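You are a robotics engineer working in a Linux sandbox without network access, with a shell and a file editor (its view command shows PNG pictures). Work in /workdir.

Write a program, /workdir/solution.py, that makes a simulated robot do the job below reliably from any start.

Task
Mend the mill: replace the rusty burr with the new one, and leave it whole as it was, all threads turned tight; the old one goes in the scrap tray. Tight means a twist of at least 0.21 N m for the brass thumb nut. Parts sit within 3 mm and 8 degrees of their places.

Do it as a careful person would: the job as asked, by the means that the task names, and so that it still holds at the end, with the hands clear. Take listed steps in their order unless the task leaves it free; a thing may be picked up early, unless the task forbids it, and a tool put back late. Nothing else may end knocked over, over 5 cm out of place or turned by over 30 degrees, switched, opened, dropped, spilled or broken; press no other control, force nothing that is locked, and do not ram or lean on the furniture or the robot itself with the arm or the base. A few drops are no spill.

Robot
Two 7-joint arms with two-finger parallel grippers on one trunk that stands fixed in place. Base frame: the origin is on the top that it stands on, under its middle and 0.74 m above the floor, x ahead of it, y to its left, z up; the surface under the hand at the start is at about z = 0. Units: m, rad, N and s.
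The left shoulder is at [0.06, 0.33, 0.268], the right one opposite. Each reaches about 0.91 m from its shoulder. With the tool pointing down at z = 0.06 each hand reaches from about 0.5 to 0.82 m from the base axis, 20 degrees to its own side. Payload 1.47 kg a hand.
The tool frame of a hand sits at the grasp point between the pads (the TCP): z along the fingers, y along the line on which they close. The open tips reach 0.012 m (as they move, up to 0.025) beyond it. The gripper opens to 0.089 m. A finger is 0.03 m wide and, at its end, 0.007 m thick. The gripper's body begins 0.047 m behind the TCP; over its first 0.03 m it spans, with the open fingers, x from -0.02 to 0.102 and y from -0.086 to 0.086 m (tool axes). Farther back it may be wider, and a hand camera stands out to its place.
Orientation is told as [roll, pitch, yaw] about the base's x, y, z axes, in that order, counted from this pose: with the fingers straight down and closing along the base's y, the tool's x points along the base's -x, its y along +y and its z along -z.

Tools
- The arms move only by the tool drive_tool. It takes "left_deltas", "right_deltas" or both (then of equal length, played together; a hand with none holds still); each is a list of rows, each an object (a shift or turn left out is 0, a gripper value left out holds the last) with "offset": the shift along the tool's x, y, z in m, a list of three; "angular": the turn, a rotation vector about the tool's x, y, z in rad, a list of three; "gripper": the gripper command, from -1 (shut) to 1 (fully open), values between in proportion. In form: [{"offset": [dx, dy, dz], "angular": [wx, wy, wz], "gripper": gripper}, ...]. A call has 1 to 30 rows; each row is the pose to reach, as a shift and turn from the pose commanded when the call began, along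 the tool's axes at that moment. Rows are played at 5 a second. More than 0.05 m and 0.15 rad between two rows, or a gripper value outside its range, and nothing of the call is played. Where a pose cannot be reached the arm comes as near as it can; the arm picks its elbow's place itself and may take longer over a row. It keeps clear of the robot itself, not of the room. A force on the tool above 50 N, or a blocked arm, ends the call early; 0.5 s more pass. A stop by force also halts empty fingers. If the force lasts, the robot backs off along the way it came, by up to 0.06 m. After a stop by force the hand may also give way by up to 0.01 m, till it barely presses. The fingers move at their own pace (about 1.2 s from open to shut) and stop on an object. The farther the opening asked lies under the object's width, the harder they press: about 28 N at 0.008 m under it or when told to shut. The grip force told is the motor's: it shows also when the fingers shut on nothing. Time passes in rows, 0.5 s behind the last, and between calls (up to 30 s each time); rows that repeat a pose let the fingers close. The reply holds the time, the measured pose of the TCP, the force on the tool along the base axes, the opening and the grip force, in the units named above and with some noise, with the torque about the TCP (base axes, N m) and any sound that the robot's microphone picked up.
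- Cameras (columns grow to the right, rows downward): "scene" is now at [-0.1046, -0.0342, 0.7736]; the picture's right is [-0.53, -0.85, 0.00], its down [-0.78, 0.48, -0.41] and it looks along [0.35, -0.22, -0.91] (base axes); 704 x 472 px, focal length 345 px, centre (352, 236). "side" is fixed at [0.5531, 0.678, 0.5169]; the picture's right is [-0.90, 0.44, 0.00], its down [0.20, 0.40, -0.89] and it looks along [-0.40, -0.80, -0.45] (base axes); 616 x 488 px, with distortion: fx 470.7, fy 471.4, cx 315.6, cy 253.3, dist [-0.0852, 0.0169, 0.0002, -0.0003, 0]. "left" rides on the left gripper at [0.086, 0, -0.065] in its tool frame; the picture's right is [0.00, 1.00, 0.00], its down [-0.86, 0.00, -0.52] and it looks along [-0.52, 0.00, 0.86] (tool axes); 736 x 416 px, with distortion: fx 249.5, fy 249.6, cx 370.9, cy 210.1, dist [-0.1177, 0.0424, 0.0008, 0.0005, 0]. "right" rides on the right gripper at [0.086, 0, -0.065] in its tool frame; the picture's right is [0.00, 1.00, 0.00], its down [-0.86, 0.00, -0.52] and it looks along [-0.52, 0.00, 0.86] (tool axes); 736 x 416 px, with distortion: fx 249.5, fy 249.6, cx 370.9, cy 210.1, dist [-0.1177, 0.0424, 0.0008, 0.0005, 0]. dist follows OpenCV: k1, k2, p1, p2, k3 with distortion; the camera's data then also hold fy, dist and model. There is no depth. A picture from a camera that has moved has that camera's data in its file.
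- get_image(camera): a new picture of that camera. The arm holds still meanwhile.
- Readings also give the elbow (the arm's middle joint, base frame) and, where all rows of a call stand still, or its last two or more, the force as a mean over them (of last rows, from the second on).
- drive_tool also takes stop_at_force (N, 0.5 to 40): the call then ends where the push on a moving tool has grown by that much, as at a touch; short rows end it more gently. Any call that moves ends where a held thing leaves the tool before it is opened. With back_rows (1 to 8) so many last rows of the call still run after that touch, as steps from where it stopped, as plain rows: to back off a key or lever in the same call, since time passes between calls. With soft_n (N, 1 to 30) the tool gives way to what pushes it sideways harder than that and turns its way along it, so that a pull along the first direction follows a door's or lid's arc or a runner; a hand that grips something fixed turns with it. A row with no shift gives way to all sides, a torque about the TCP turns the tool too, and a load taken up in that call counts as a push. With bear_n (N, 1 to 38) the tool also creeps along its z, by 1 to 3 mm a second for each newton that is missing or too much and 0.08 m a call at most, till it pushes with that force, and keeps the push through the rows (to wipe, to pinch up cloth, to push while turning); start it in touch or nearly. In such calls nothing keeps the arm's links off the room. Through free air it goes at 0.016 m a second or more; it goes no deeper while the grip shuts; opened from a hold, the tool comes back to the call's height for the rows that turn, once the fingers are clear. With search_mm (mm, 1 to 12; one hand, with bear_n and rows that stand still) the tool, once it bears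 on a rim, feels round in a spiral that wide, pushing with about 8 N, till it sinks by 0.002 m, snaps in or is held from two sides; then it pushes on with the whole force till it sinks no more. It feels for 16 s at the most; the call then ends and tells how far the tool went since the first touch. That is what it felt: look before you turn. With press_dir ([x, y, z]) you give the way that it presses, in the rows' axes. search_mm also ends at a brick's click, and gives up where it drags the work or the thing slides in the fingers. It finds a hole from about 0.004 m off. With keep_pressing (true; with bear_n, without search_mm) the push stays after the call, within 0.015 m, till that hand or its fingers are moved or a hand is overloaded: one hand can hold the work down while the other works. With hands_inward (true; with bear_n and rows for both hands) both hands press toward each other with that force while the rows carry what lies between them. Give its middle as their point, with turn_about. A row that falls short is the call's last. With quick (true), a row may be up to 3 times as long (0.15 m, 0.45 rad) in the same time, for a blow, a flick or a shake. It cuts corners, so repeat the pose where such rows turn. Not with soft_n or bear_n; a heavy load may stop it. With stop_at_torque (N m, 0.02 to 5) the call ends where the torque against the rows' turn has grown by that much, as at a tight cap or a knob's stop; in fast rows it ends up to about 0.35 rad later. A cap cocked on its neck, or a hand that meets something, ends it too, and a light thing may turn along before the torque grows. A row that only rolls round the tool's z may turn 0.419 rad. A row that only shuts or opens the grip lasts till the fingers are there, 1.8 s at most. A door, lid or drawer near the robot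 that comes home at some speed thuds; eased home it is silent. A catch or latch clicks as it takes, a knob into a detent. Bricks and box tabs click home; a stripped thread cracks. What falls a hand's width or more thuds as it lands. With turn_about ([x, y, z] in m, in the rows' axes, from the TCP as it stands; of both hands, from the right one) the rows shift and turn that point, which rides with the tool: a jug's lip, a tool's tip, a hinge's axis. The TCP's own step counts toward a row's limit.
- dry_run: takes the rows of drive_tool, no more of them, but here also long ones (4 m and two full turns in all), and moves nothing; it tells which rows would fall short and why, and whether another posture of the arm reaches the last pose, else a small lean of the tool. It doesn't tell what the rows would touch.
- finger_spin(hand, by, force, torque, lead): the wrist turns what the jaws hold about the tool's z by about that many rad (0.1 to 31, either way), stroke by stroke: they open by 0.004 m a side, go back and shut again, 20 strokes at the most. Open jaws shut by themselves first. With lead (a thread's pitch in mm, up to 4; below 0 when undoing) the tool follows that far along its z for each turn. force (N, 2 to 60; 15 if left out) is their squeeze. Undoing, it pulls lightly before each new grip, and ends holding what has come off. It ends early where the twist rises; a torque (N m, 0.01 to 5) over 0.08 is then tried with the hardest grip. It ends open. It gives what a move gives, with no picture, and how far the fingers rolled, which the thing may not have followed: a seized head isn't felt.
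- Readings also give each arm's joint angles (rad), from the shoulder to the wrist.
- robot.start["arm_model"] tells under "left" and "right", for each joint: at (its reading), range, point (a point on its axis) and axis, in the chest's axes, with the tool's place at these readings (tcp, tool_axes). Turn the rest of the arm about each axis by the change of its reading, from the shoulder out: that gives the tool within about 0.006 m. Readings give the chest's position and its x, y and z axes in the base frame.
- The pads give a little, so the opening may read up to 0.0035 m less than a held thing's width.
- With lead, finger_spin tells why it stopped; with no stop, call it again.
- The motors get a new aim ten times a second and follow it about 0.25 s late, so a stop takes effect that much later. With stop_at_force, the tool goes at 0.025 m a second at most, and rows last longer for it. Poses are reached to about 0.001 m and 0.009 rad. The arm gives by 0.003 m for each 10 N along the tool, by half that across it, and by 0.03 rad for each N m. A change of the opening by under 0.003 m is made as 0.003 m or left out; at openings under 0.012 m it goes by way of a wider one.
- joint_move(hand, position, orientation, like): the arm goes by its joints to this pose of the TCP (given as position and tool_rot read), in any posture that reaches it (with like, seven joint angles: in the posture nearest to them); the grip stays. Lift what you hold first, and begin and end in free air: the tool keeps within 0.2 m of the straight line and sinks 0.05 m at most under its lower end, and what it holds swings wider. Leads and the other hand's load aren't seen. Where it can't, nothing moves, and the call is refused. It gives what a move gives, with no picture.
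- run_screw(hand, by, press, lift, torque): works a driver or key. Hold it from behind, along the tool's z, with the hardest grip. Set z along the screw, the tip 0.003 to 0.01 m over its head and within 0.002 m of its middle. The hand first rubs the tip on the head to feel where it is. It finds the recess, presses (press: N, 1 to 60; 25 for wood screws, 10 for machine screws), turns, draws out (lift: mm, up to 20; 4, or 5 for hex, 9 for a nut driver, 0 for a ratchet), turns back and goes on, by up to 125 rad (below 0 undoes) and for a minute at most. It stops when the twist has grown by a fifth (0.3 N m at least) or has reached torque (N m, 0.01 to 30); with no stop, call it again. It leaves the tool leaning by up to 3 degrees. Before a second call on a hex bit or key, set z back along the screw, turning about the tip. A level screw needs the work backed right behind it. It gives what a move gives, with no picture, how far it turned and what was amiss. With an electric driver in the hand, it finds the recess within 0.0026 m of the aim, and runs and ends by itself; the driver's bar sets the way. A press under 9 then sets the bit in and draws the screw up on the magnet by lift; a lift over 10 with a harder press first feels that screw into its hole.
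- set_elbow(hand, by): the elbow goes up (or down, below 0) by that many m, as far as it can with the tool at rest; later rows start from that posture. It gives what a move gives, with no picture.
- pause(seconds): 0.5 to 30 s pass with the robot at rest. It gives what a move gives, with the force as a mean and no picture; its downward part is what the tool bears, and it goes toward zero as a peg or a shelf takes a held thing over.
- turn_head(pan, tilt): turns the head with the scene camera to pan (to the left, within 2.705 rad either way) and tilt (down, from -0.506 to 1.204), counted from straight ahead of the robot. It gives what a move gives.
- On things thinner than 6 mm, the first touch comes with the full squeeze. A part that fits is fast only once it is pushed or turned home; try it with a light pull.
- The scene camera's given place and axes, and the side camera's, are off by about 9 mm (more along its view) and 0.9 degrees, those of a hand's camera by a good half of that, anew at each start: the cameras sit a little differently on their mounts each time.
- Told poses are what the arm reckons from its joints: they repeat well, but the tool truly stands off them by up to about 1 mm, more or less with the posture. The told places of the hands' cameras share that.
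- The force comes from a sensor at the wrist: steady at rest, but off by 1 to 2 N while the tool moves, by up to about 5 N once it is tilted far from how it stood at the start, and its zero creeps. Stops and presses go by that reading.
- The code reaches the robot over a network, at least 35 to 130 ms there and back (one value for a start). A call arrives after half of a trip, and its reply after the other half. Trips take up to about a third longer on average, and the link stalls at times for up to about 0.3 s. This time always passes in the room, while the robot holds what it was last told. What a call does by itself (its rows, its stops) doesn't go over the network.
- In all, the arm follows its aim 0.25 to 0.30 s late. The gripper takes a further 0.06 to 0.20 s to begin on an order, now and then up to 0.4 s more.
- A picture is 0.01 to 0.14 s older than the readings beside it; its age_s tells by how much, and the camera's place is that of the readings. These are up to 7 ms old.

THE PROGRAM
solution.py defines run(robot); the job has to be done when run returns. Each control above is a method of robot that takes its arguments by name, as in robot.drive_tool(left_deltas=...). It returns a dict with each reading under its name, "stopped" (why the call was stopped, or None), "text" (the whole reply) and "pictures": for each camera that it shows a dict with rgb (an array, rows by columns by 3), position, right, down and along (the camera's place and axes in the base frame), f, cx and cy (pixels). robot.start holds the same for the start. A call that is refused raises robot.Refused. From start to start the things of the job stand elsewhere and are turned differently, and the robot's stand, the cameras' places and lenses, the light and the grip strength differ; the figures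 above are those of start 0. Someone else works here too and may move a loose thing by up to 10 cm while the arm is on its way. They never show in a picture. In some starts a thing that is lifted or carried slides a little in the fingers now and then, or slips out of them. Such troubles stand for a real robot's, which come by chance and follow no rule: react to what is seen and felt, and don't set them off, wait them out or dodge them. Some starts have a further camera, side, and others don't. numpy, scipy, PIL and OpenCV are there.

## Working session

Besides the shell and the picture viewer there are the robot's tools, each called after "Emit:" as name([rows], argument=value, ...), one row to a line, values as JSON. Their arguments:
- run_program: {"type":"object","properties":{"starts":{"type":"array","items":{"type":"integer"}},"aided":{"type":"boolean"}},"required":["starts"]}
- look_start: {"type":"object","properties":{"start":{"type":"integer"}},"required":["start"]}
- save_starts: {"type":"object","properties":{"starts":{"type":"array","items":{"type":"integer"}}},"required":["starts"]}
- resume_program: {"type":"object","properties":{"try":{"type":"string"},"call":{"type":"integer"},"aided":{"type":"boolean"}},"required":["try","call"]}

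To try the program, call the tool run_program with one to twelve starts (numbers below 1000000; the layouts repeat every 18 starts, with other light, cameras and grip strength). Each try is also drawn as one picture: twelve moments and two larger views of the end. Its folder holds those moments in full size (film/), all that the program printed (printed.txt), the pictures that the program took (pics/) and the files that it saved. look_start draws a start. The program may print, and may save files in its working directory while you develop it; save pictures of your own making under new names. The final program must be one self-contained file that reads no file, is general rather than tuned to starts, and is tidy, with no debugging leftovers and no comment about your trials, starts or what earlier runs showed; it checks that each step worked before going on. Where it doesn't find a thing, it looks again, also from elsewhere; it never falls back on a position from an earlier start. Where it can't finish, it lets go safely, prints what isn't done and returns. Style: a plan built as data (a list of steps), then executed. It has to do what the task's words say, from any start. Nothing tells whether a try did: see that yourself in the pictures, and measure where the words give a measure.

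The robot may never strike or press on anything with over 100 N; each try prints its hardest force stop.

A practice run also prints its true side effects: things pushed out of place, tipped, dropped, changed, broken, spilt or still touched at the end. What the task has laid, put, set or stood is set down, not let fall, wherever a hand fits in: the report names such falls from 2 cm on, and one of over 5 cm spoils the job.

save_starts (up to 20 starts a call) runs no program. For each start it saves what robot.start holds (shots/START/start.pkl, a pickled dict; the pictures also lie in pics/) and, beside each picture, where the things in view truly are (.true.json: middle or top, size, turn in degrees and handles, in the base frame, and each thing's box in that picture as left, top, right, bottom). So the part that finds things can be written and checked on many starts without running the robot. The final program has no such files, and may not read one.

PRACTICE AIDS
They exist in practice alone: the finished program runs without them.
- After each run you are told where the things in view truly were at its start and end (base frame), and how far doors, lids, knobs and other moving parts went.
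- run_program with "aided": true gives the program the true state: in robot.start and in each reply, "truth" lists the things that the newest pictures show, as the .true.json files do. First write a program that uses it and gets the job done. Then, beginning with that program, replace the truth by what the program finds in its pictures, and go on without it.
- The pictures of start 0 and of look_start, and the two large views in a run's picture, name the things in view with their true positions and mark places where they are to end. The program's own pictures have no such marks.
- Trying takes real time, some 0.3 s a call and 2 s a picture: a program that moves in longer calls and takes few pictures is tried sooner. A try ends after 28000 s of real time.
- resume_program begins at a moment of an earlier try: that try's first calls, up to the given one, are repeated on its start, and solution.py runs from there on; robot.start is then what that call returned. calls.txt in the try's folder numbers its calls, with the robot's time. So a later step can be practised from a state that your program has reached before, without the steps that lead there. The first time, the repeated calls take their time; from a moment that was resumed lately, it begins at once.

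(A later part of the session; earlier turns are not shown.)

```bash
cd /workdir; cat src/f_job.py
```

```text
# ------------------------------------------------------------------ the job

SURVEY = [(0.40, -0.25, -0.2), (0.36, -0.5, 0.0), (0.36, 0.05, -0.6)]      # x, y and twist of the survey's views
WIDER_SURVEY = [(0.3, 0.12, -2.2), (0.5, -0.25, -2.2), (0.5, -0.4, 2.2), (0.3, -0.65, 2.2), (0.25, -0.6, 0.0)]
SURVEY_HEIGHT = 0.38
SEEN, SURE = 0.3, 0.42  # how well a fit has to be borne out: where the thing is expected, and anywhere
STROKE = 5.4            # how far the wrist turns the nut at a time
ADVANCE = PITCH * STROKE / (2 * math.pi)
TIGHT = 0.31            # N m
HANDOVER = Pose((0.30, -0.17, 0.35), np.array([[0.0, 1, 0], [1, 0, 0], [0, 0, -1]]))        # the crank, upside down
ON_KNOB = Pose((KNOB + 0.016, 0, 0.021), np.array([[0.0, 0, -1], [-1, 0, 0], [0, 1, 0]]))   # the left tool on it
KNOB_HEIGHT = 0.039


class Job:
    def __init__(self, robot):
        self.robot, self.camera, self.scene = robot, Camera(), Scene()
        self.arm, self.left = Arm(robot, "right"), Arm(robot, "left")

    # ---- moving

    def route(self, goal):
        """Poses round the shoulder to the goal that are clear of everything; a part is carried as low as may be."""
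        scene, arm = self.scene, self.arm
        arc = [pose.at_height(min(arm.aim.p[2], goal.p[2])) if scene.held else pose for pose in arm.arc(goal)]
        floors = [min(CLEAR_OF_PARTS, 0.025 + 0.4 * gap(pose.p, arm.aim.p)) for pose in arc]
        heights = [scene.cleared(pose, arm.opening, floor).p[2] for pose, floor in zip(arc, floors)]
        return through([arm.aim, *map(Pose.at_height, arc, ndimage.maximum_filter1d(heights, 3)), goal])

    def go(self, goal):
        self.arm.glide(self.route(goal))

    def first_in_reach(self, tools):
        """The index of the first of these tool poses that the arm can get to."""
        for k, tool in enumerate(tools[:40]):
            way = approach(tool)
            if self.arm.reaches(self.route(way[0])[::3] + way):
                return k
        self.straighten()
        raise Setback("the arm cannot get there")

    def straighten(self):
        radius, azimuth, *_ = to_polar(self.arm.tool)
        goal = from_polar(np.clip(radius, 0.32, 0.42), azimuth, SURVEY_HEIGHT, 0.0)
        self.go(goal)
        self.arm.straighten(goal)

    # ---- seeing

    def view(self):
        picture = self.robot.get_image(camera="right")["pictures"]["right"]
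        return View(self.camera, picture, self.arm.tool, self.arm.opening)

    def views_from(self, tools):
        views = []
        for tool in tools:
            way = self.route(tool)
            if self.arm.reaches(way):
                self.arm.glide(way)
                views.append(self.view())
        return views

    def sweep(self, places):
        """Views from high up; they also show more of the table."""
        self.straighten()
        views = self.views_from([plumb(x, y, SURVEY_HEIGHT, twist) for x, y, twist in places])
        self.scene.table.learn(views, self.scene.bodies())
        return views

    def look_round(self, point, above=0.11):
        """Views of a point from three sides, from as near as is safe."""
        azimuth = bearing(point - SHOULDER)
        farthest = min(0.6, (self.scene.wall - 0.11 - SHOULDER[0]) / max(math.cos(azimuth), 0.1))
        radius = np.clip(gap(point, SHOULDER), 0.25, farthest)
        tools = [self.scene.cleared(from_polar(radius, azimuth, point[2] + above, twist), self.arm.opening)
                 for twist in ((-0.8, 0, 0.8) if radius < 0.27 else (-1.6, 0, 1.6))]
        return self.views_from(tools if self.arm.twist < 0 else tools[::-1])

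    def candidates(self, thing, views, near):
        """Places where the views suggest that the thing may be: on the table, or on the mill."""
        scene, (_, middle, radius) = self.scene, thing.mark
        places = table_places(0.016 if thing.grips else middle[2], 0.005)
        places = places[scene.table.room(places) > -0.03 - radius]
        if thing.grips:
            steps = np.arange(-18, 19) * 0.005
            places = np.vstack([places, grid(steps, steps, np.arange(0.095, 0.19, 0.01)) + scene.where[MILL].p])
        for shape, pose in scene.bodies(thing):
            places = places[shape.distance(pose.to_local(places)) > 0.004]
        doubt = 4 * np.maximum(0, -radius - scene.table.room(places))
        if near is not None:
            doubt += 0.3 * np.linalg.norm((places - near)[:, :2], axis=1)
        places = sightings(views, thing, places, scene.bodies(thing), 3, doubt)
        if thing is NEW_BURR and near is not None and gap(near, scene.where[MILL].p) < 0.07:
            places.extend(scene.where[MILL].to_world(ring(0.015, 0.125, 3)))    # steel mirrors the dark hopper
        return places

    def identify(self, thing, views, near):
        """Checks the candidates in the views, from close by unless it plainly stands there; returns a pose or None."""
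        others, guesses = self.scene.bodies(thing), []
        for place in self.candidates(thing, views, near):
            nearest = sorted(views, key=lambda view: np.linalg.norm(view.eye.p - place))[:4]
            pose, credit = recognise(nearest, thing, place, others)
            if credit > SURE and pose.tilt < UPRIGHT:
                return pose
            guesses.append((-credit, pose.to_world(thing.mark[1]) if credit > SEEN else place, pose))
            if credit > SURE:
                break
        for _, place, guess in cheapest(guesses, 2):
            if close := self.look_round(place):
                pose, credit = recognise(close, thing, place, others, [guess])
                if credit > SEEN:
                    return pose
        return None

    def search(self, thing, near=None, views=()):
        """Looks for a thing: in the given views, round where it was last and round the mill, then all over the table."""
        rounds = [lambda: views, lambda: self.look_round(near, 0.22) if near is not None else (),
                  lambda: self.look_round(self.scene.where[MILL].p, 0.3), lambda: self.sweep(SURVEY),
                  lambda: self.sweep(WIDER_SURVEY)]
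        for look in rounds:
            if (seen := look()) and (pose := self.identify(thing, seen, near)):
                return pose
        raise Setback(f"the {thing.name} is not to be seen")

    def find(self, thing):
        if thing not in self.scene.where:
            self.scene.record(thing, self.search(thing, self.scene.lost.get(thing)))
            self.scene.table.learn((), self.scene.bodies())
        return self.scene.where[thing]

    def measure(self, view, thing, play, axes=np.eye(3)):
        scene = self.scene
        others = scene.bodies(thing) + (scene.held.body(view.tool @ scene.in_hand) if scene.held else [])
        return track([view], thing, scene.where[thing], play, others, axes)

    def confirm_mill(self, view, slack=0.0):
        """Measures the mill anew, taking a shift under slack for noise; if it is not there, looks for it."""
        old = self.scene.where[MILL]
        pose, credit = self.measure(view, MILL, ON_TABLE)
        if credit < SEEN:
            self.scene.move_mill(self.search(MILL, old.p))
            raise Setback("the mill is not where it was")
        if max(apart(pose, old) * np.array([1, 0.06])) > slack:
            self.scene.move_mill(pose)
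        return self.scene.where[MILL]

    def confirm(self, thing, least=SEEN):
        """Measures a thing anew where it should be; if it is not there, forgets it."""
        scene, view = self.scene, self.view()
        if scene.on_spindle(thing):
            self.confirm_mill(view, 0.0015)
            pose, credit = self.measure(view, thing, SAGGING if thing is CRANK else ON_SPINDLE, scene.where[thing].R)
        else:
            pose, credit = self.measure(view, thing, ON_TABLE)
        if credit < (least / 2 if scene.on_mill(thing) else least):
            scene.forget(thing)
            raise Setback(f"the {thing.name} is not where it was")
        scene.record(thing, pose)
        return scene.where[thing]

    def check_hold(self, view):
        """Measures how the part sits in the fingers; a tilt too small to be sure of is left out."""
        scene = self.scene
        before = view.tool @ scene.in_hand
        pose, credit = track([view], scene.held, before, IN_HAND, (), view.tool.R)
        if np.linalg.norm(between(before.R[:, 2], pose.R[:, 2])) < 0.045:
            pose, credit = track([view], scene.held, before, IN_HAND * (1, 1, 1, 0, 0, 1), (), view.tool.R)
        if credit > SEEN:
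            scene.in_hand = view.tool.inverse() @ pose

    # ---- handling

    def grasp(self, thing, goal=None, by_sight=True):
        """Closes the fingers on a thing, following it by sight on the way down."""
        scene, arm = self.scene, self.arm
        planned = self.find(thing)
        grasps = scene.grasps(thing, goal)
        tool, grip = grasps[self.first_in_reach([tool for tool, _ in grasps])]
        arm.set_jaws(grip.width + JAW_PLAY)
        self.go(approach(tool)[0])
        for stage in (1, 2):
            blind = not by_sight or scene.is_hidden(thing, arm.tool.to_world(self.camera.mount.p))
            pose = planned if blind else self.confirm(thing, SEEN / stage)
            tool = tool.shifted(pose.to_world(grip.middle) - planned.to_world(grip.middle))
            if grip.across or math.sin(pose.tilt) > UPRIGHT:
                tool = tool.turned(rotvec(pose.R @ planned.R.T) * UP, pose.to_world(grip.middle))
            planned = pose
            blocked = arm.touch(approach(tool)[stage], 6, 0.005) and apart(arm.tool, tool)[0] > 0.005
            if blocked:
                break
        else:
            arm.set_jaws(0)
        if blocked or not -0.004 < arm.opening - grip.width < 0.003:
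            scene.missed.append(tool)
            scene.forget(thing)
            raise Setback(f"the fingers did not get hold of the {thing.name}")

    def take(self, thing):
        """Notes that the thing between the fingers now goes with the hand."""
        scene, arm = self.scene, self.arm
        scene.held, scene.in_hand, arm.hold = thing, arm.tool.inverse() @ scene.where.pop(thing), arm.opening

    def pick(self, thing, goal=None):
        scene, arm = self.scene, self.arm
        self.find(thing)
        if thing is NUT and scene.on_mill(NUT) and not scene.on_spindle(NUT):
            self.lay_aside(CRANK)
        self.grasp(thing, goal)
        if thing is NUT and scene.on_spindle(NUT):
            self.undo_thread()
        lift = scene.way_out(thing)
        self.take(thing)
        if arm.touch(arm.aim.shifted(lift), 12, 0.005):
            raise Setback(f"the {thing.name} is caught")
        if thing is CRANK and scene.in_hand.tilt < math.pi - OVERTURNED:
            self.turn_over()

    def release(self):
        """Opens the fingers and draws the hand back."""
        scene, arm = self.scene, self.arm
        scene.record(scene.held, arm.tool @ scene.in_hand)
        scene.held = None
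        arm.set_jaws(arm.opening + JAW_PLAY)
        arm.follow(through(approach(arm.aim)[::-1], step=0.02))

    def set_down(self, spots):
        """Sets the held thing down, upright if it can be, and sees where it has come to rest."""
        scene, arm, thing = self.scene, self.arm, self.scene.held
        self.check_hold(self.view())
        tools = scene.placings(spots, arm.opening)
        tool = tools[self.first_in_reach(tools)]
        self.go(tool.raised(0.025))
        if not arm.touch(tool.raised(-0.015), 3):
            raise Setback(f"the {thing.name} did not touch down")
        self.release()
        pose = scene.where[thing]
        if pose.tilt < 0.6:
            scene.record(thing, pose.turned(between(pose.R[:, 2], UP)).at_height(0))
        try:
            self.confirm(thing)
        except Setback:
            self.find(thing)
        if tool.R[2, 2] > -0.95:
            self.straighten()

    def turn_over(self):
        """Has the left hand roll the crank, which hangs upside down, and takes it back upright."""
        scene, arm, left, hold = self.scene, self.arm, self.left, HANDOVER @ ON_KNOB
        self.check_hold(self.view())
        self.go(HANDOVER @ scene.in_hand.inverse())
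        try:
            left.set_jaws(KNOB_HEIGHT + JAW_PLAY)
            left.swing(hold.advanced(-0.08), SURVEY_HEIGHT)
            left.touch(hold, 6, 0.005)
            left.set_jaws(0)
            if abs(left.opening - KNOB_HEIGHT) > 0.004:
                raise Setback("the left hand did not get hold of the crank")
            self.release()
            scene.forget(CRANK)
            left.hold = left.opening
            left.roll(math.pi, 0.2)
            scene.record(CRANK, left.tool @ ON_KNOB.inverse())
            self.grasp(CRANK, by_sight=False)
            self.take(CRANK)
        finally:
            left.set_jaws(KNOB_HEIGHT + JAW_PLAY)
            left.line(left.aim.advanced(-0.08))
            self.park_left_arm()

    def take_upright(self, thing, goal=None):
        """Gets a thing into the hand so that it hangs upright from a plumb tool, by its first grip."""
        scene = self.scene
        for _ in range(5):
            self.pick(thing, goal)
            pivot = scene.in_hand.to_world(thing.pivot)
            if math.pi - scene.in_hand.tilt < UPRIGHT and math.hypot(*pivot[:2]) < 0.01 and pivot[2] < 0.027:
                return
            self.set_down(scene.free_spots(self.arm.tool.p))
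        raise Setback(f"the {thing.name} will not stand upright")

    def hover(self, goals):
        """Carries the part to just above the spindle, lined up with the handiest of its poses on the mill."""
        scene, above = self.scene, SPINDLE_TOP + 0.012
        goal = min(goals, key=lambda goal: strain(scene.where[MILL] @ goal @ scene.in_hand.inverse()))
        self.go(scene.where[MILL] @ goal.at_height(above) @ scene.in_hand.inverse())
        view = self.view()
        self.check_hold(view)
        if math.pi - scene.in_hand.tilt > 2 * UPRIGHT:
            raise Setback(f"the {scene.held.name} has tilted in the fingers")
        tool = self.confirm_mill(view) @ goal @ scene.in_hand.inverse()
        self.arm.settle(tool.raised(above - goal.p[2]))
        return tool

    def lower(self, tool, tolerance):
        """Lowers the part till it bears, feeling for the hole if it stays too high."""
        arm = self.arm
        for feel in (True, True, False):
            arm.touch(Pose(np.append(arm.aim.p[:2], tool.p[2] - 0.005), arm.aim.R), 4)
            if arm.tool.p[2] < tool.p[2] + tolerance:
                return
            if feel:
                arm.drive([{}] * 3, bear_n=5, search_mm=3)
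        raise Setback(f"the {self.scene.held.name} does not go down")

    def check_seat(self, part):
        self.confirm(part)
        if not self.scene.is_seated(part):
            raise Setback(f"the {part.name} is not in its place")

    # ---- the thread

    def regrip(self, twist, rise=0.0):
        """Takes the nut anew, with the wrist wound to this twist, and notes that it will move by rise."""
        scene, arm, (grip,) = self.scene, self.arm, NUT.grips
        x, y, z = scene.where[NUT].to_world(grip.middle)
        arm.set_jaws(grip.width + 0.01)
        arm.roll(twist - arm.twist)
        arm.line(plumb(x, y, z + tip_reach(grip.width) - grip.bite, arm.twist))
        arm.set_jaws(0)
        if abs(arm.opening - grip.width) > 0.003:
            scene.forget(NUT)
            raise Setback("the thumb nut is not between the fingers")
        scene.where[NUT] = scene.where[NUT].at_height(np.clip(scene.where[NUT].p[2] + rise, SEAT[NUT], SPINDLE_TOP))

    def is_caught(self):
        """Whether the thread holds the nut against a light, steady pull."""
        height = self.arm.tool.p[2]
        self.arm.drive([{}] * 5, bear_n=5, press_dir=[0, 0, -1])
        return self.arm.tool.p[2] < height + 0.002

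    def undo_thread(self):
        """Eases the nut and runs it off; a stroke ends where the nut jams, so that the mill is not turned along."""
        scene, arm = self.scene, self.arm
        for stroke in range(14):
            start = arm.tool
            if not self.is_caught():
                scene.where[NUT] = scene.where[NUT].shifted(arm.tool.p - start.p)
                return
            self.regrip(-STROKE / 2, ADVANCE)
            eased = 0 if stroke else 0.2
            if eased:
                arm.roll(eased, 0.02)
            near = scene.where[NUT].p[2] > SEAT[NUT] + 7.5 * ADVANCE
            arm.roll(STROKE - eased, 0.2 if near else 0.4, ADVANCE, stop_at_torque=0.12)
        raise Setback("the thumb nut does not come off")

    def offer_nut(self):
        """Presses the nut lightly on the spindle and turns it by a stroke; tells whether the thread has taken it."""
        scene, arm = self.scene, self.arm
        wound = scene.where[MILL].inverse() @ plumb(*scene.where[MILL].p, STROKE / 2) @ scene.in_hand
        tool = self.hover([standing(0, 0, SPINDLE_TOP, wound.yaw)])
        self.lower(tool, 0.002)
        arm.drive([{}] * 5, bear_n=3)
        for angles in np.linspace(0, -STROKE, 41)[1:].reshape(2, -1):
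            arm.follow([tool.at_height(arm.aim.p[2]).turned(by * UP, scene.where[MILL].p) for by in angles], bear_n=3)
        return self.is_caught()

    # ---- the steps of the plan

    def park_left_arm(self):
        self.left.swing(from_polar(0.3, 0.62, 0.44, -2.2, shoulder=self.left.shoulder), 0.44)

    def survey(self):
        """Finds the mill, sets the camera's mount right on it, and finds the tray and the new burr."""
        self.scene = scene = Scene()
        arm = self.arm
        arm.line(arm.aim.at_height(max(arm.aim.p[2], SURVEY_HEIGHT)))
        views = self.sweep(SURVEY + (WIDER_SURVEY if self.camera.mount else []))
        mill = spot_mill(views)
        if mill is None:
            raise Setback("the mill is not to be seen")
        arm.set_jaws(0.05)
        for height, twist in ((0.31, 2.0), (0.24, 0.0), (0.205, -2.0)):
            arm.swing(plumb(*mill.p[:2], height, twist), height)
            views.append(self.view())
            mill = centre_on_nut(views, mill)
            if views[-1].patch("brass", mill.to_world((SEAT[NUT] + 0.011) * UP), 0.016) is None:
                raise Setback("the thumb nut is not to be seen")
        mill, quality = fit(views, whole_mill(mill), mill, ON_TABLE, (), (10, 8, 6, 4, 3, 3, 2, 1.5), calibrate=True)
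        if quality < 0.45:
            raise Setback("the mill is not seen clearly")
        scene.where = {MILL: mill} | {part: mill.raised(SEAT[part]) for part in (OLD_BURR, CRANK, NUT)}
        scene.table = Table(views, scene.bodies())
        for thing in (TRAY, NEW_BURR):
            scene.record(thing, self.search(thing, views=views))
        scene.table = Table(views, scene.bodies())

    def lay_aside(self, thing):
        scene = self.scene
        if not scene.on_table(thing):
            self.pick(thing)
            self.set_down(scene.free_spots(self.arm.tool.p))
        if not scene.on_table(thing):
            raise Setback(f"the {thing.name} is not on the table")

    def scrap(self, thing):
        scene = self.scene
        if not scene.in_tray(thing):
            self.take_upright(thing)
            self.go(plumb(*scene.where[TRAY].p[:2], 0.12, 0.0))
            try:
                self.confirm(TRAY)
            except Setback:
                self.find(TRAY)
            self.set_down([scene.where[TRAY].p + TRAY_FLOOR * UP])
        if not scene.in_tray(thing):
            raise Setback(f"the {thing.name} is not in the tray")

    def seat_burr(self, burr):
        self.take_upright(burr)
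        self.lower(self.hover([standing(0, 0, SEAT[burr], k * burr.period) for k in range(6)]), 0.004)
        self.release()
        self.arm.line(self.arm.aim.at_height(0.2))
        self.check_seat(burr)

    def seat_crank(self):
        """Puts the crank on the burr's hexagon and turns both to where the crank stood, taking up the play."""
        scene, arm = self.scene, self.arm
        self.take_upright(CRANK, scene.where[MILL].raised(SEAT[CRANK]))
        offset = wrap(scene.where[NEW_BURR].yaw - scene.where[MILL].yaw, NEW_BURR.period)
        self.lower(self.hover([standing(0, 0, SEAT[CRANK], offset)]), 0.004)
        mill = scene.where[MILL]
        stops = [arm.aim] + [arm.aim.turned((by - offset) * UP, mill.p) for by in (-0.035, 0.105, 0.02)]
        arm.follow(through(stops, angle_step=0.03), stop_at_torque=0.3)
        scene.record(NEW_BURR, mill.raised(SEAT[NEW_BURR]))
        self.release()
        self.check_seat(CRANK)

    def start_nut(self):
        """Sets the nut on the spindle and turns it till the thread holds it."""
        scene, arm = self.scene, self.arm
        if scene.on_mill(NUT) and not scene.on_spindle(NUT):
            self.lay_aside(NUT)
        if not scene.is_seated(CRANK):
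            self.seat_crank()
        self.take_upright(NUT)
        for _ in range(3):
            if self.offer_nut():
                self.release()
                return
        raise Setback("the thread does not take the thumb nut")

    def tighten(self):
        """Runs the nut down, and twists it till it has twice borne the torque."""
        scene, arm, borne = self.scene, self.arm, 0
        self.grasp(NUT)
        for _ in range(12):
            self.regrip(STROKE / 2, -ADVANCE)
            near = scene.where[NUT].p[2] < SEAT[NUT] + 2 * ADVANCE
            if arm.roll(-STROKE, 0.12 if near else 0.4, -ADVANCE, stop_at_torque=0.1):
                break
        for _ in range(8):
            self.regrip(1.0)
            borne += arm.roll(-0.5, 0.02, stop_at_torque=TIGHT) and "torque" in arm.stop
            if borne == 2:
                arm.set_jaws(0.05)
                arm.line(arm.aim.at_height(0.24))
                return
        raise Setback("the thumb nut does not get tight")

    def inspect(self):
        scene = self.scene
        self.go(plumb(*scene.where[MILL].p[:2], 0.24, 0.0))
        for part in (CRANK, NUT):
            self.check_seat(part)
        if abs(wrap(scene.where[CRANK].yaw - scene.where[MILL].yaw)) > math.radians(8):
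            raise Setback("the crank does not stand as it stood")

    def withdraw(self):
        self.go(plumb(*self.arm.tool.p[:2], SURVEY_HEIGHT, 0.0))

    # ---- when things go wrong

    def empty_hand(self):
        """Gets the hand clear and empty; a part that has slid in the fingers is lowered right where it is."""
        scene, arm = self.scene, self.arm
        if scene.held and not arm.hold:
            arm.set_jaws(0)
            if arm.opening > 0.005:
                arm.touch(arm.aim.at_height(0.02), 3)
            scene.lost[scene.held], scene.held = arm.tool.p * (1, 1, 0), None
        if not scene.held:
            arm.set_jaws(max(arm.opening + JAW_PLAY, 0.05))
        rise = min(0.05, scene.cleared(arm.aim, arm.opening, 0.025).p[2] - arm.aim.p[2])
        blocked = rise > 0.001 and arm.touch(arm.aim.raised(rise), 15, 0.005)
        if scene.held and blocked:
            self.release()
        elif scene.held:
            self.set_down(scene.free_spots(arm.tool.p))

    def attempt(self, action, *things):
        """Carries out a step; after each setback it empties the hand, finds what is lost and takes the step up again."""
        for number in range(10):
            try:
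                if number:
                    self.empty_hand()
                    for thing in list(self.scene.lost):
                        self.find(thing)
                action(self, *things)
                return True
            except (Setback, self.robot.Refused) as setback:
                print(f"setback: {setback}")
        return False

    def let_go(self):
        self.scene.lost.clear()
        self.attempt(Job.empty_hand)
        self.attempt(Job.withdraw)


PLAN = [
    ("move the left arm out of the way", Job.park_left_arm),
    ("find the mill, the scrap tray and the new burr", Job.survey),
    ("unscrew the thumb nut and lay it aside", Job.lay_aside, NUT),
    ("lift the crank off and lay it aside", Job.lay_aside, CRANK),
    ("put the rusty burr in the scrap tray", Job.scrap, OLD_BURR),
    ("put the new burr on the spindle", Job.seat_burr, NEW_BURR),
    ("put the crank back on", Job.seat_crank),
    ("start the thumb nut on its thread", Job.start_nut),
    ("screw the thumb nut tight", Job.tighten),
    ("check that the mill is whole", Job.inspect),
    ("take the hand away", Job.withdraw),
]


def run(robot):
    job = Job(robot)
    for number, (_, action, *things) in enumerate(PLAN):
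        if not job.attempt(action, *things):
            job.let_go()
            print("Not done: " + "; ".join(step[0] for step in PLAN[number:]))
            return
    print("The mill is mended.")
```

```bash
cd /workdir; ls runs | tail -20; cat dev/hooks.py; cat dev/sum.sh; cat dev/off.py | head -80
```

```text
019_start221
019_start222
020_start222
021_start222
022_start222
023_start222
024_start222
025_start222
026_start208
026_start215
026_start221
026_start222
026_start223
026_start224
026_start225
026_start226
026_start227
026_start228
026_start229
026_start230


# ================= development hooks (not part of the final program) =================
import pickle, sys, time, traceback
LOG = open('log.txt', 'w'); TRUTH = {}; STATE = dict(n=0, clock=0.0, last=None, fresh={}); _print = print
TN = {NUT: 'brass thumb nut', CRANK: 'mill crank', OLD_BURR: 'rusty burr', NEW_BURR: 'new burr', MILL: 'coffee mill', TRAY: 'scrap tray'}
MID = {NUT: (0, 0, 0.0085), CRANK: (0.038, 0, 0.021), OLD_BURR: (0, 0, 0.0285), NEW_BURR: (0, 0, 0.0285), MILL: (0, 0, 0.083), TRAY: (0, 0, 0.0125)}
def log(*a): _print(f"[{STATE['clock']:.0f}]", *a, file=LOG, flush=True)
def print(*a): log('!!', *a); _print(f"[{STATE['clock']:.0f}]", str(a[0])[:90])
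def fm(v, k=1, n=0): return '(' + ','.join(f'{x * k:.{n}f}' for x in v) + ')'
def says(th, ps):
    t = STATE['fresh'].get(TN[th]); s = f'{th.name} {fm(ps.p, 1000)} y{math.degrees(ps.yaw):.0f} t{math.degrees(ps.tilt):.0f}'
    if t: s += ' err' + fm(np.r_[(ps.to_world(MID[th]) - t['centre']) * 1000, math.degrees(wrap(ps.yaw - math.radians(t['yaw']), th.period)) if th.period else 0, math.degrees(ps.tilt) - t['tilt']], 1, 1)
    return s
class Spy:
    def __init__(s, robot): s.r = robot; s.start = robot.start; s.Refused = robot.Refused; STATE['last'] = robot.start; s.calls = 0
    def __getattr__(s, name):
        def call(**kw):
            s.calls += 1
            r = getattr(s.r, name)(**kw)
            if name == 'get_image':
                STATE['n'] += 1; STATE['fresh'] = {t['name']: t for t in r.get('truth') or []}; tag = sys._getframe(2).f_code.co_name
                pickle.dump(dict(pic=r['pictures']['right'], last={k: v for k, v in STATE['last'].items() if k != 'pictures'}, truth=r.get('truth')), open(f"x_{STATE['n']:03d}_{tag}.pkl", 'wb'))
                log(f"  #{s.calls} pic {STATE['n']} {tag}")
            elif name == 'dry_run':
                if 'every row' not in r['text']: log(f'  #{s.calls} dry', r['text'][:170].replace('\n', ' '))
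            else:
                STATE['last'] = r; STATE['clock'] = r['clock']; rows = kw.get('right_deltas') or []
                f = sys._getframe(1)
                while f.f_code.co_name in ('drive', 'follow', 'glide'): f = f.f_back
                c = to_polar(Pose(r['right_position'], Rotation.from_euler('xyz', r['right_tool_rot']).as_matrix() @ FINGERS_DOWN))
                log(f"  #{s.calls} {f.f_code.co_name}/{len(rows)} p{fm(r['right_position'], 1000, 1)} tw{c[3]:.2f} ln{fm(c[4:], 1, 2)} F{fm(r['right_force'], 1, 1)} Tz{r['right_torque'][2]} w{r['right_width'] * 1000:.1f} q3={r['right_joint angles'][2]:.1f}", str(r['stopped'] or '').replace('stopped in row', 'S').replace(' (right hand)', '')[:60])
            return r
        return call
def spied(name):
    f = globals()[name]
    def g(views, thing, *a, **k):
        t0 = time.process_time(); pose, credit = f(views, thing, *a, **k); log(f'    {name}', says(thing, pose), f'credit {credit:.2f} {time.process_time() - t0:.1f}s'); return pose, credit
    globals()[name] = g
spied('track'); spied('recognise')
_attempt = Job.attempt
def attempt(self, action, *things):
    log('==', action.__name__, *[t.name for t in things]); ok = _attempt(self, action, *things)
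    if action is Job.survey and ok: log('   ', says(MILL, self.scene.where[MILL]), fm(self.camera.mount.p, 1000, 1))
    pickle.dump(dict(mount=self.camera.mount and (self.camera.mount.p, self.camera.mount.R), table=self.camera.table, where={t.name: (p.p, p.R) for t, p in self.scene.where.items()}, rooms=self.scene.table and self.scene.table.rooms), open(f"state_{action.__name__}.pkl", 'wb'))
    return ok
Job.attempt = attempt
_run = run
def run(robot):
    import os; log(os.getcwd(), os.getpid())
    try: _run(Spy(robot))
    except Exception: log(traceback.format_exc()); _print('EXC', traceback.format_exc()[-300:])
    _print(f"t={STATE['clock']:.0f} pics={STATE['n']} cpu={time.process_time():.0f} mem={__import__('resource').getrusage(0).ru_maxrss >> 10}")
#!/bin/bash
# short summary of a run batch
for d in /workdir/runs/$1_start*; do echo "#### $d"; grep -E '^\[[0-9]+\] (!!|Traceback)|Error|recognise' $d/log.txt | cut -c1-170; done
import glob, pickle, os, time, sys
for f in sorted(glob.glob('/workdir/src/[a-f]_*.py')): exec(compile(open(f).read(), f, 'exec'))
np.set_printoptions(precision=1, suppress=True, linewidth=200)
TN = {NUT: 'brass thumb nut', CRANK: 'mill crank', OLD_BURR: 'rusty burr', NEW_BURR: 'new burr', MILL: 'coffee mill', TRAY: 'scrap tray'}
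def rpyR(r): return Rotation.from_euler('xyz', r).as_matrix() @ FINGERS_DOWN
def load(cam, f):
    d = pickle.load(open(f, 'rb')); s = d['last']
    v = View(cam, d['pic'], Pose(s['right_position'], rpyR(s['right_tool_rot'])), s['right_width'])
    v.name = f.split('/')[-1][2:-4]; v.truth = {t['name']: t for t in d['truth'] or []}; v.last = s; return v
def files(run, *tags): return [f for t in tags for f in sorted(glob.glob(f'/workdir/runs/{run}/x_*{t}.pkl'))]
def true(v, th):
    t = v.truth.get(TN[th])
    if not t: return None
    R = turn(math.radians(t['yaw']) * UP); return Pose(np.array(t['centre']) - R @ MID[th], R)
MID = {NUT: (0, 0, 0.0085), CRANK: (0.038, 0, 0.021), OLD_BURR: (0, 0, 0.0285), NEW_BURR: (0, 0, 0.0285), MILL: (0, 0, 0.083), TRAY: (0, 0, 0.0125)}
def err(ps, v, th):
    t = v.truth[TN[th]]
    return np.r_[(ps.to_world(MID[th]) - t['centre']) * 1000, math.degrees(wrap(ps.yaw - math.radians(t['yaw']), th.period)) if th.period else 0, math.degrees(ps.tilt) - t['tilt']]
def draw(v, bodies, ctr=None, half=75, sc=2.5, mask=True, txt=''):
    c = v.project(bodies[0][1].to_world(bodies[0][0].middle) if ctr is None else ctr); x0 = int(np.clip(c[0] - half, 0, 736 - 2 * half)); y0 = int(np.clip(c[1] - half, 0, 416 - 2 * half))
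    im = 255 * (v.rgb / 255) ** 0.7
    if mask: im[..., 2] += 50 * (1 - v.clear())
    im = cv2.resize(im[y0:y0 + 2 * half, x0:x0 + 2 * half].clip(0, 255).astype(np.uint8), None, fx=sc, fy=sc, interpolation=cv2.INTER_CUBIC)
    for i, b in enumerate(bodies):
        for u in (v.outline(*b, bodies[:i] + bodies[i + 1:])[1] - (x0, y0) + 0.5) * sc - 0.5: cv2.circle(im, tuple(np.round(u * 8).astype(int).clip(-9999, 99999)), 7, (0, 255, 0), -1, cv2.LINE_AA, 3)
    cv2.putText(im, v.name + ' ' + txt, (4, 14), 0, 0.45, (255, 255, 0)); return im[:, :, ::-1]
def sheet(ims, cols, out='/workdir/v/m.png'):
    ims = list(ims)
    while len(ims) % cols: ims.append(ims[0] * 0)
    cv2.imwrite(out, np.vstack([np.hstack(ims[i:i + cols]) for i in range(0, len(ims), cols)]))
STARTS = [0, 1, 2, 3, 5, 8, 9, 10, 12, 13, 15, 16]
def whole(m): return [(MILL.shape, m), (CRANK.shape, m.raised(0.14)), (NUT.shape, m.raised(0.154))]
def cams():
    out = {}
    for s, (p, R, t, mp, my) in pickle.load(open('/workdir/dev/cams.pkl', 'rb')).items():
        c = Camera(); c.mount = Pose(p, R); c.table = t; out[s] = c, standing(*mp, my)
    return out
BY = {t.name: t for t in TN}
def state(run, step='survey'):
    d = pickle.load(open(f'/workdir/runs/{run}/state_{step}.pkl', 'rb')); c = Camera(); c.mount = Pose(*d['mount']); c.table = d['table']
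    return c, {BY[k]: Pose(*v) for k, v in d['where'].items()}, d
def pic(cam, run, n): return load(cam, glob.glob(f'/workdir/runs/{run}/x_{n:03d}_*.pkl')[0])
def scene_of(run, step):
    cam, where, d = state(run, step); sc = Scene(); sc.where = where; sc.table.rooms = d['rooms']; sc.wall = 0.72; return cam, sc
```

```bash
cd /workdir; grep -n -E 'lay_aside crank|== ' runs/026_start208/log.txt | head -20; awk '/== seat_crank/{f=1} f' runs/026_start208/log.txt | head -5;  grep -n -A60 'recognise crank' runs/026_start208/log.txt | cut -c1-170 | head -90
```

```text
2:[0] == park_left_arm
4:[6] == survey
24:[39] == lay_aside thumb nut
96:[193] == lay_aside crank
390:[1204] == empty_hand
393:[1208] == withdraw
124:[233]     recognise crank (259,-108,146) y-112 t113 err(-4.6,3.6,1.1,8.8,14.1) credit 0.26 28.1s
125:[233]     recognise crank (270,-117,147) y-143 t130 err(-2.9,7.9,23.2,-22.5,31.5) credit 0.17 32.2s
126:[233]     recognise crank (272,-123,146) y-124 t87 err(2.5,-3.1,4.8,-3.4,-12.5) credit 0.27 25.4s
127-[265]   #114 views_from/7 p(215.5,-134.9,225.1) tw0.79 ln(-0.00,-0.00) F(0.4,-0.1,0.2) Tz-0.01 w49.9 q3=0.2 
128-[265]   #115 pic 16 views_from
129-[267]   #117 views_from/7 p(215.4,-135.0,224.9) tw-0.01 ln(-0.00,0.00) F(0.1,-0.4,0.0) Tz-0.02 w49.9 q3=0.3 
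130-[267]   #118 pic 17 views_from
131-[269]   #120 views_from/7 p(215.3,-135.1,225.0) tw-0.80 ln(-0.00,0.00) F(0.2,-0.1,-0.1) Tz0.0 w49.9 q3=0.5 
132-[269]   #121 pic 18 views_from
133:[269]     recognise crank (268,-117,139) y-123 t95 err(-1.4,1.5,0.3,-2.3,-4.1) credit 0.26 28.6s
134-[299]   #123 views_from/2 p(234.1,-152.5,245.3) tw-0.81 ln(0.00,-0.00) F(-0.4,0.1,0.0) Tz-0.02 w49.9 q3=0.5 
135-[299]   #124 pic 19 views_from
136-[302]   #126 views_from/7 p(234.5,-152.3,245.3) tw-0.00 ln(-0.00,-0.00) F(-0.3,-0.4,0.1) Tz-0.01 w49.9 q3=0.3 
137-[302]   #127 pic 20 views_from
138-[304]   #129 views_from/7 p(234.4,-151.7,245.2) tw0.79 ln(0.00,-0.00) F(-0.3,-0.3,0.1) Tz0.0 w49.9 q3=0.1 
139-[304]   #130 pic 21 views_from
140:[304]     recognise crank (248,-113,168) y-106 t110 err(-10.5,1.2,13.0,15.5,10.5) credit 0.25 26.1s
141-[331]   #132 views_from/3 p(226.6,-144.1,300.2) tw0.79 ln(-0.00,0.00) F(0.0,-0.3,0.1) Tz0.01 w49.9 q3=0.1 
142-[331]   #133 pic 22 views_from
143-[334]   #135 views_from/7 p(226.9,-144.5,300.0) tw-0.01 ln(-0.00,0.00) F(-0.1,-0.3,0.2) Tz0.0 w49.9 q3=0.3 
144-[334]   #136 pic 23 views_from
145-[336]   #138 views_from/7 p(226.7,-144.5,299.9) tw-0.81 ln(-0.00,0.00) F(-0.2,0.0,-0.2) Tz0.0 w49.9 q3=0.4 
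146-[336]   #139 pic 24 views_from
147:[336]     recognise crank (264,-125,163) y-120 t95 err(-2.4,-4.0,12.1,0.5,-4.4) credit 0.35 23.9s
148:[336]     recognise crank (163,-205,78) y64 t108 err(-40.2,-46.4,-27.1,-174.6,8.9) credit 0.18 23.8s
149:[336]     recognise crank (487,-3,81) y4 t117 err(275.5,120.4,-83.8,125.5,17.8) credit 0.19 6.1s
150-[367]   #141 views_from/3 p(226.5,-145.0,230.1) tw-0.80 ln(0.00,0.00) F(0.0,-0.2,0.0) Tz0.0 w49.9 q3=0.5 
151-[367]   #142 pic 25 views_from
152-[370]   #144 views_from/7 p(227.0,-145.1,230.6) tw-0.00 ln(0.00,0.00) F(-0.2,0.0,0.0) Tz0.01 w49.9 q3=0.3 
153-[370]   #145 pic 26 views_from
154-[372]   #147 views_from/7 p(226.9,-145.1,230.4) tw0.80 ln(0.00,0.00) F(-0.2,-0.3,0.2) Tz0.0 w49.9 q3=0.2 
155-[372]   #148 pic 27 views_from
156:[372]     recognise crank (264,-125,161) y-121 t95 err(-2.7,-4.0,11.0,0.5,-4.0) credit 0.29 22.8s
157-[399]   #150 views_from/15 p(534.9,-26.7,312.4) tw1.60 ln(0.00,0.00) F(0.0,0.2,0.0) Tz0.02 w49.9 q3=0.0 
158-[399]   #151 pic 28 views_from
159-[402]   #153 views_from/13 p(535.0,-26.6,312.4) tw0.00 ln(0.00,0.00) F(-0.5,-0.1,0.1) Tz0.01 w49.9 q3=-0.0 
160-[402]   #154 pic 29 views_from
161-[406]   #156 views_from/13 p(534.9,-26.6,312.5) tw-1.60 ln(0.00,0.00) F(-0.2,-0.2,0.4) Tz0.02 w49.9 q3=-0.1 
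162-[406]   #157 pic 30 views_from
163:[406]     recognise crank (530,33,96) y-136 t110 err(307.2,167.0,-75.9,-14.9,10.7) credit 0.18 6.6s
164-[416]   #158 go/14 p(413.3,-104.3,380.4) tw-0.00 ln(-0.00,-0.00) F(-0.2,0.1,0.0) Tz0.01 w49.9 q3=-0.2 
165-[417]   #159 straighten/0 p(414.0,-104.3,380.4) tw-0.00 ln(-0.00,-0.00) F(-0.2,-0.2,0.1) Tz0.01 w49.9 q3=0.0 
166-[419]   #161 views_from/5 p(399.2,-250.3,380.0) tw-0.20 ln(0.00,0.00) F(0.1,0.1,0.3) Tz0.0 w49.9 q3=-0.1 
167-[419]   #162 pic 31 views_from
168-[421]   #164 views_from/7 p(359.5,-500.3,380.6) tw0.00 ln(0.00,0.00) F(-0.1,0.0,0.0) Tz0.02 w49.9 q3=-0.4 
169-[421]   #165 pic 32 views_from
170-[426]   #167 views_from/18 p(359.8,50.4,380.5) tw-0.60 ln(-0.00,0.00) F(-0.1,-0.3,0.1) Tz0.01 w49.9 q3=0.3 
171-[426]   #168 pic 33 views_from
172:[426]     recognise crank (269,-117,139) y-122 t97 err(-0.3,0.5,-0.8,-0.9,-2.0) credit 0.42 17.1s
173-[448]   #170 views_from/8 p(225.7,-143.5,230.3) tw-0.80 ln(-0.00,-0.00) F(0.3,-0.2,0.2) Tz0.0 w49.9 q3=0.1 
174-[448]   #171 pic 34 views_from
175-[451]   #173 views_from/7 p(226.7,-143.8,229.9) tw0.01 ln(0.00,-0.00) F(-0.3,0.0,-0.1) Tz0.01 w49.9 q3=-0.0 
176-[451]   #174 pic 35 views_from
177-[453]   #176 views_from/7 p(226.4,-144.0,230.4) tw0.80 ln(0.00,-0.00) F(-0.1,-0.3,0.4) Tz0.0 w49.9 q3=-0.2 
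178-[453]   #177 pic 36 views_from
179:[453]     recognise crank (269,-117,140) y-121 t98 err(0.5,0.3,-0.6,0.2,-1.0) credit 0.40 26.2s
180-[483]   #179 set_jaws/1 p(226.4,-144.0,230.3) tw0.80 ln(0.00,-0.00) F(-0.2,-0.3,0.4) Tz0.0 w41.1 q3=-0.2 
181-[486]   #180 go/15 p(147.5,-152.9,243.5) tw1.43 ln(-0.62,-0.12) F(-0.2,-0.1,-0.3) Tz0.02 w41.1 q3=0.3 
182-[486]   #181 pic 37 confirm
183-[486]     track crank (270,-117,140) y-120 t98 err(1.5,0.0,-0.6,0.6,-1.0) credit 0.56 0.2s
184-[491]   #182 touch/17 p(193.2,-165.8,180.1) tw1.66 ln(-0.57,-0.26) F(-3.6,1.4,2.3) Tz0.1 w41.6 q3=0.2 
185-[491]   #183 pic 38 confirm
186-[491]     track crank (270,-117,140) y-120 t98 err(1.4,-0.2,-0.6,0.7,-1.0) credit 0.48 0.2s
187-[492]   #184 touch/9 p(193.2,-165.7,180.0) tw1.66 ln(-0.57,-0.26) F(-2.8,0.5,1.6) Tz0.09 w41.1 q3=0.2 S 3: the force on the tool changed by as much as was asked; 
188-[492] !! setback: the fingers did not get hold of the crank
189-[494]   #185 set_jaws/1 p(193.3,-166.5,179.5) tw1.66 ln(-0.57,-0.26) F(-0.2,0.0,-0.3) Tz0.03 w59.3 q3=0.2 
190-[496]   #186 touch/9 p(194.3,-166.5,219.6) tw1.67 ln(-0.57,-0.26) F(-0.3,-0.1,-0.2) Tz0.02 w59.3 q3=0.2 
191-[498]   #188 views_from/8 p(272.7,-117.5,358.8) tw1.61 ln(0.01,0.01) F(-0.1,-0.6,-0.2) Tz0.01 w59.3 q3=-0.3 
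192-[498]   #189 pic 39 views_from
193-[502]   #191 views_from/13 p(268.4,-116.8,359.3) tw-0.01 ln(0.00,0.01) F(-0.2,-0.2,0.0) Tz0.0 w59.3 q3=-0.1 
194-[502]   #192 pic 40 views_from
195-[505]   #194 views_from/13 p(268.7,-116.9,360.0) tw-1.60 ln(-0.00,0.01) F(-0.3,-0.5,0.3) Tz0.02 w59.3 q3=0.2 
196-[505]   #195 pic 41 views_from
197:[505]     recognise crank (263,-126,163) y-121 t91 err(-3.1,-4.8,12.6,0.2,-7.8) credit 0.37 17.8s
198:[505]     recognise crank (272,-132,164) y-148 t168 err(8.9,-9.8,8.0,-27.1,69.2) credit 0.19 21.1s
199:[505]     recognise crank (270,-118,142) y-121 t101 err(1.3,-0.4,0.9,-0.4,1.9) credit 0.46 16.9s
200-[538]   #197 views_from/8 p(226.4,-145.5,230.9) tw-0.80 ln(0.00,0.01) F(-0.1,0.0,0.4) Tz0.0 w59.3 q3=0.1 
201-[538]   #198 pic 42 views_from
202-[540]   #200 views_from/7 p(228.8,-145.2,232.5) tw0.00 ln(-0.00,0.00) F(-0.1,-0.1,0.0) Tz0.01 w59.3 q3=-0.1 
203-[540]   #201 pic 43 views_from
204-[542]   #203 views_from/7 p(228.3,-145.2,232.1) tw0.80 ln(0.00,0.00) F(-0.3,-0.4,-0.2) Tz0.0 w59.3 q3=-0.3 
205-[542]   #204 pic 44 views_from
206:[542]     recognise crank (269,-117,140) y-121 t99 err(0.5,0.1,-0.3,0.3,-0.0) credit 0.41 26.0s
207-[573]   #206 set_jaws/1 p(228.3,-145.2,232.1) tw0.80 ln(0.00,0.00) F(-0.3,-0.3,-0.2) Tz0.0 w41.1 q3=-0.3 
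208-[576]   #207 go/15 p(147.6,-153.9,244.1) tw1.45 ln(-0.61,-0.12) F(0.0,-0.2,-0.1) Tz0.02 w41.1 q3=0.2 
209-[576]   #208 pic 45 confirm
210-[576]     track crank (269,-117,140) y-120 t99 err(1.0,-0.2,-0.3,0.7,-0.0) credit 0.60 0.2s
211-[581]   #209 touch/17 p(193.2,-166.0,180.6) tw1.66 ln(-0.57,-0.26) F(-3.3,0.7,2.0) Tz0.1 w41.1 q3=0.1 
212-[581]   #210 pic 46 confirm
213-[581]     track crank (270,-117,140) y-120 t99 err(1.6,-0.2,-0.3,1.1,-0.0) credit 0.53 0.2s
```

```bash
cd /workdir; cat dev/show.py; cat dev/t26.py; cat dev/inject.py; cat dev/cases.json
```

```text
import pickle,glob,cv2,sys,numpy as np
run=sys.argv[1]; ims=[]
for n in map(int,sys.argv[2:]):
    f=glob.glob(f'/workdir/runs/{run}/x_{n:03d}_*.pkl')[0]; d=pickle.load(open(f,'rb')); im=d['pic']['rgb'][:,:,::-1].copy(); cv2.putText(im,str(n),(5,20),0,0.7,(0,255,255),2); ims.append(im)
    print(n,[(t['name'][-5:],t.get('centre'),t.get('yaw'),t.get('tilt')) for t in d['truth'] or [] if t['name'] in('brass thumb nut','mill crank','rusty burr','new burr')])
if len(ims)%2: ims.append(ims[0]*0)
cv2.imwrite('/workdir/v/m.png',np.vstack([np.hstack(ims[i:i+2]) for i in range(0,len(ims),2)]))
exec(open('/workdir/dev/off.py').read())
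def show(run, step, pose, extra={}):
    cam, sc = scene_of(run, step); sc.where.update(extra); sc.where[CRANK] = pose
    t0=time.time(); gs = sc.grasps(CRANK); print(run, len(gs), time.time()-t0)
    for tool, grip in gs[:24]:
        pts = np.vstack([p.to_world(WRIST) for p in approach(tool)])
        c = to_polar(tool)
        print(CRANK.grips.index(grip), tool.p*1000, 'tw%.2f ln %.2f %.2f'%tuple(c[3:]), 'wrist space %.1f'%(1000*clearance(pts, sc.bodies(CRANK))), 'crowd %.2f'%sc.crowding(tool, grip.width+JAW_PLAY, sc.bodies(CRANK)), 'cost %.2f'%sc.grasp_cost(CRANK, grip, tool, 0, None), 'strain %.2f'%strain(tool), 'eased %.2f'%sc.eased(tool, grip, sc.bodies())[0])
cam, sc = scene_of('019_start215', 'seat_burr')
vs=[pic(cam,'019_start215',n) for n in (34,35,36)]
pose, cr = recognise(vs, CRANK, np.array([0.15,0.135,0.012]), sc.bodies(CRANK)); print(pose.p, pose.yaw, pose.tilt, cr)
pickle.dump((pose.p,pose.R), open('/workdir/dev/p215.pkl','wb'))
show('019_start215', 'seat_burr', pose)
cam, sc = scene_of('019_start208', 'survey'); sc.where.pop(NUT)
vs=[pic(cam,'019_start208',n) for n in (16,17,18)]
pose, cr = recognise(vs, CRANK, np.array([0.248,-0.154,0.125]), sc.bodies(CRANK)); print(pose.p, pose.yaw, pose.tilt, cr)
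pickle.dump((pose.p,pose.R), open('/workdir/dev/p208.pkl','wb'))
show('019_start208', 'survey', pose, {NUT: standing(0.27,0.119)})


# ================= injected accidents (development only) =================
import os, json
START = int(os.getcwd().split('start')[-1]); CASES = json.load(open('/workdir/dev/cases.json')); CASE = CASES.get(str(START))
BYN = dict(nut=NUT, crank=CRANK, old=OLD_BURR, new=NEW_BURR); COUNT = {}
def lean_to(job, thing, spot, angle, axis_local, height):
    """tool poses holding the thing turned by angle about a level axis, lowest corner at height over spot"""
    scene, arm = job.scene, job.arm; out = []
    for tw in np.arange(-7, 8) * 0.37:
        part = plumb(*spot, tw) @ scene.in_hand
        part = standing(*part.p, part.yaw)
        part = part.turned(angle * (part.R @ axis_local))
        part = part.shifted((spot - part.to_world(thing.shape.middle)) * (1, 1, 0))
        part = part.raised(spot[2] + height - part.to_world(thing.shape.corners)[:, 2].min())
        tool = part @ scene.in_hand.inverse()
        tool = tool.raised(max(0, 0.006 - scene.hand(tool, 0.06)[:, 2].min()))
        out.append((strain(tool) + scene.crowding(tool, 0.06, scene.bodies()) + 0.4 * max(0, tool.R[:, 2] @ level(bearing(spot - SHOULDER))), tool))
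    return [t for _, t in cheapest(out)]
def drop(job):
    arm = job.arm; arm.set_jaws(0.07); job.robot.pause(seconds=1.0); arm.touch(arm.aim.raised(0.05), 15, 0.01)
def regrasp(job, thing, lean, across_x=False):
    """takes a standing thing with the tool leaning"""
    scene, arm = job.scene, job.arm; pose = scene.where[thing]; grip = thing.grips[1 if across_x else 0]; opts = []
    for line in scene.closings(grip, pose):
        for sg in (1, -1):
            z = turn(sg * lean * line) @ -UP
            tool = Pose(pose.to_world(grip.middle), np.column_stack([np.cross(line, z), line, z])).advanced(grip.bite - tip_reach(grip.width))
            more, tool = scene.eased(tool, grip, scene.bodies())
            if thing is CRANK and not across_x and z @ pose.R[:, 0] < 0: continue
            opts.append((more + strain(tool) + scene.crowding(tool, 0.05, scene.bodies(thing)), tool))
    tools = [t for _, t in cheapest(opts)]; tool = tools[job.first_in_reach(tools)]
    arm.set_jaws(grip.width + JAW_PLAY); job.go(approach(tool)[0]); arm.touch(approach(tool)[1], 6, 0.005); arm.touch(tool, 6, 0.005); arm.set_jaws(0); job.take(thing); arm.touch(arm.aim.raised(0.03), 12, 0.005)
def accident(job, thing, kind, args):
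    scene, arm = job.scene, job.arm; log('** accident', thing.name, kind, args); home = arm.aim
    if kind == 'turned':     # angle, with a leaning regrasp first
        angle, pre = args[:2]; side = len(args) > 2
        if pre or side:
            job.set_down(scene.free_spots(arm.tool.p)); regrasp(job, thing, pre, side)
        axis = scene.in_hand.R.T @ np.array([0, 1.0, 0]); axis = unit(axis * (1, 1, 0))
        opts = []
        for sg in (1, -1):
            ts = lean_to(job, thing, scene.free_spots(arm.tool.p)[0], sg * angle, axis, 0.004); opts += [(t.R[2, 2] + 0.02 * k, t) for k, t in enumerate(ts)]
        tools = [t for _, t in cheapest(opts)]; tool = tools[job.first_in_reach(tools)]
        job.go(tool.raised(0.03)); arm.touch(tool, 5, 0.005); drop(job); job.straighten(); job.go(plumb(*tool.p[:2], 0.15, 0))
    elif kind == 'at':       # frame, x, y, height of the foot, lean
        frame, x, y, z, lean = args
        spot = (scene.where[dict(mill=MILL, tray=TRAY)[frame]].to_world((x, y, 0)) if frame != 'base' else np.array([x, y, 0]))
        tools = lean_to(job, thing, spot, lean, np.array([0, 1.0, 0]), z); tool = tools[job.first_in_reach(tools)]
        job.go(tool.raised(0.02)); arm.touch(tool, 5, 0.005); drop(job)
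        if frame == 'base': job.straighten(); job.go(plumb(*home.p[:2], max(0.25, home.p[2]), 0))
    elif kind == 'here':     # height, lean
        z, lean = args; spot = scene.free_spots(arm.tool.p)[0]
        tools = lean_to(job, thing, spot, lean, np.array([0, 1.0, 0]), z); tool = tools[job.first_in_reach(tools)]
        job.go(tool); drop(job)
    raise Setback('(injected) the part slipped in the fingers')
_pick = Job.pick
def pick(self, thing, goal=None):
    _pick(self, thing, goal)
    COUNT[thing] = COUNT.get(thing, 0) + 1
    for case in CASE or []:
        if BYN[case[0]] is thing and case[1] == COUNT[thing]: accident(self, thing, case[2], case[3:])
Job.pick = pick
{"208": [["crank", 1, "at", "mill", 0.02, 0.01, 0.19, 0.0]], "215": [["crank", 2, "at", "mill", -0.07, -0.02, 0.16, 0.0]]}
```

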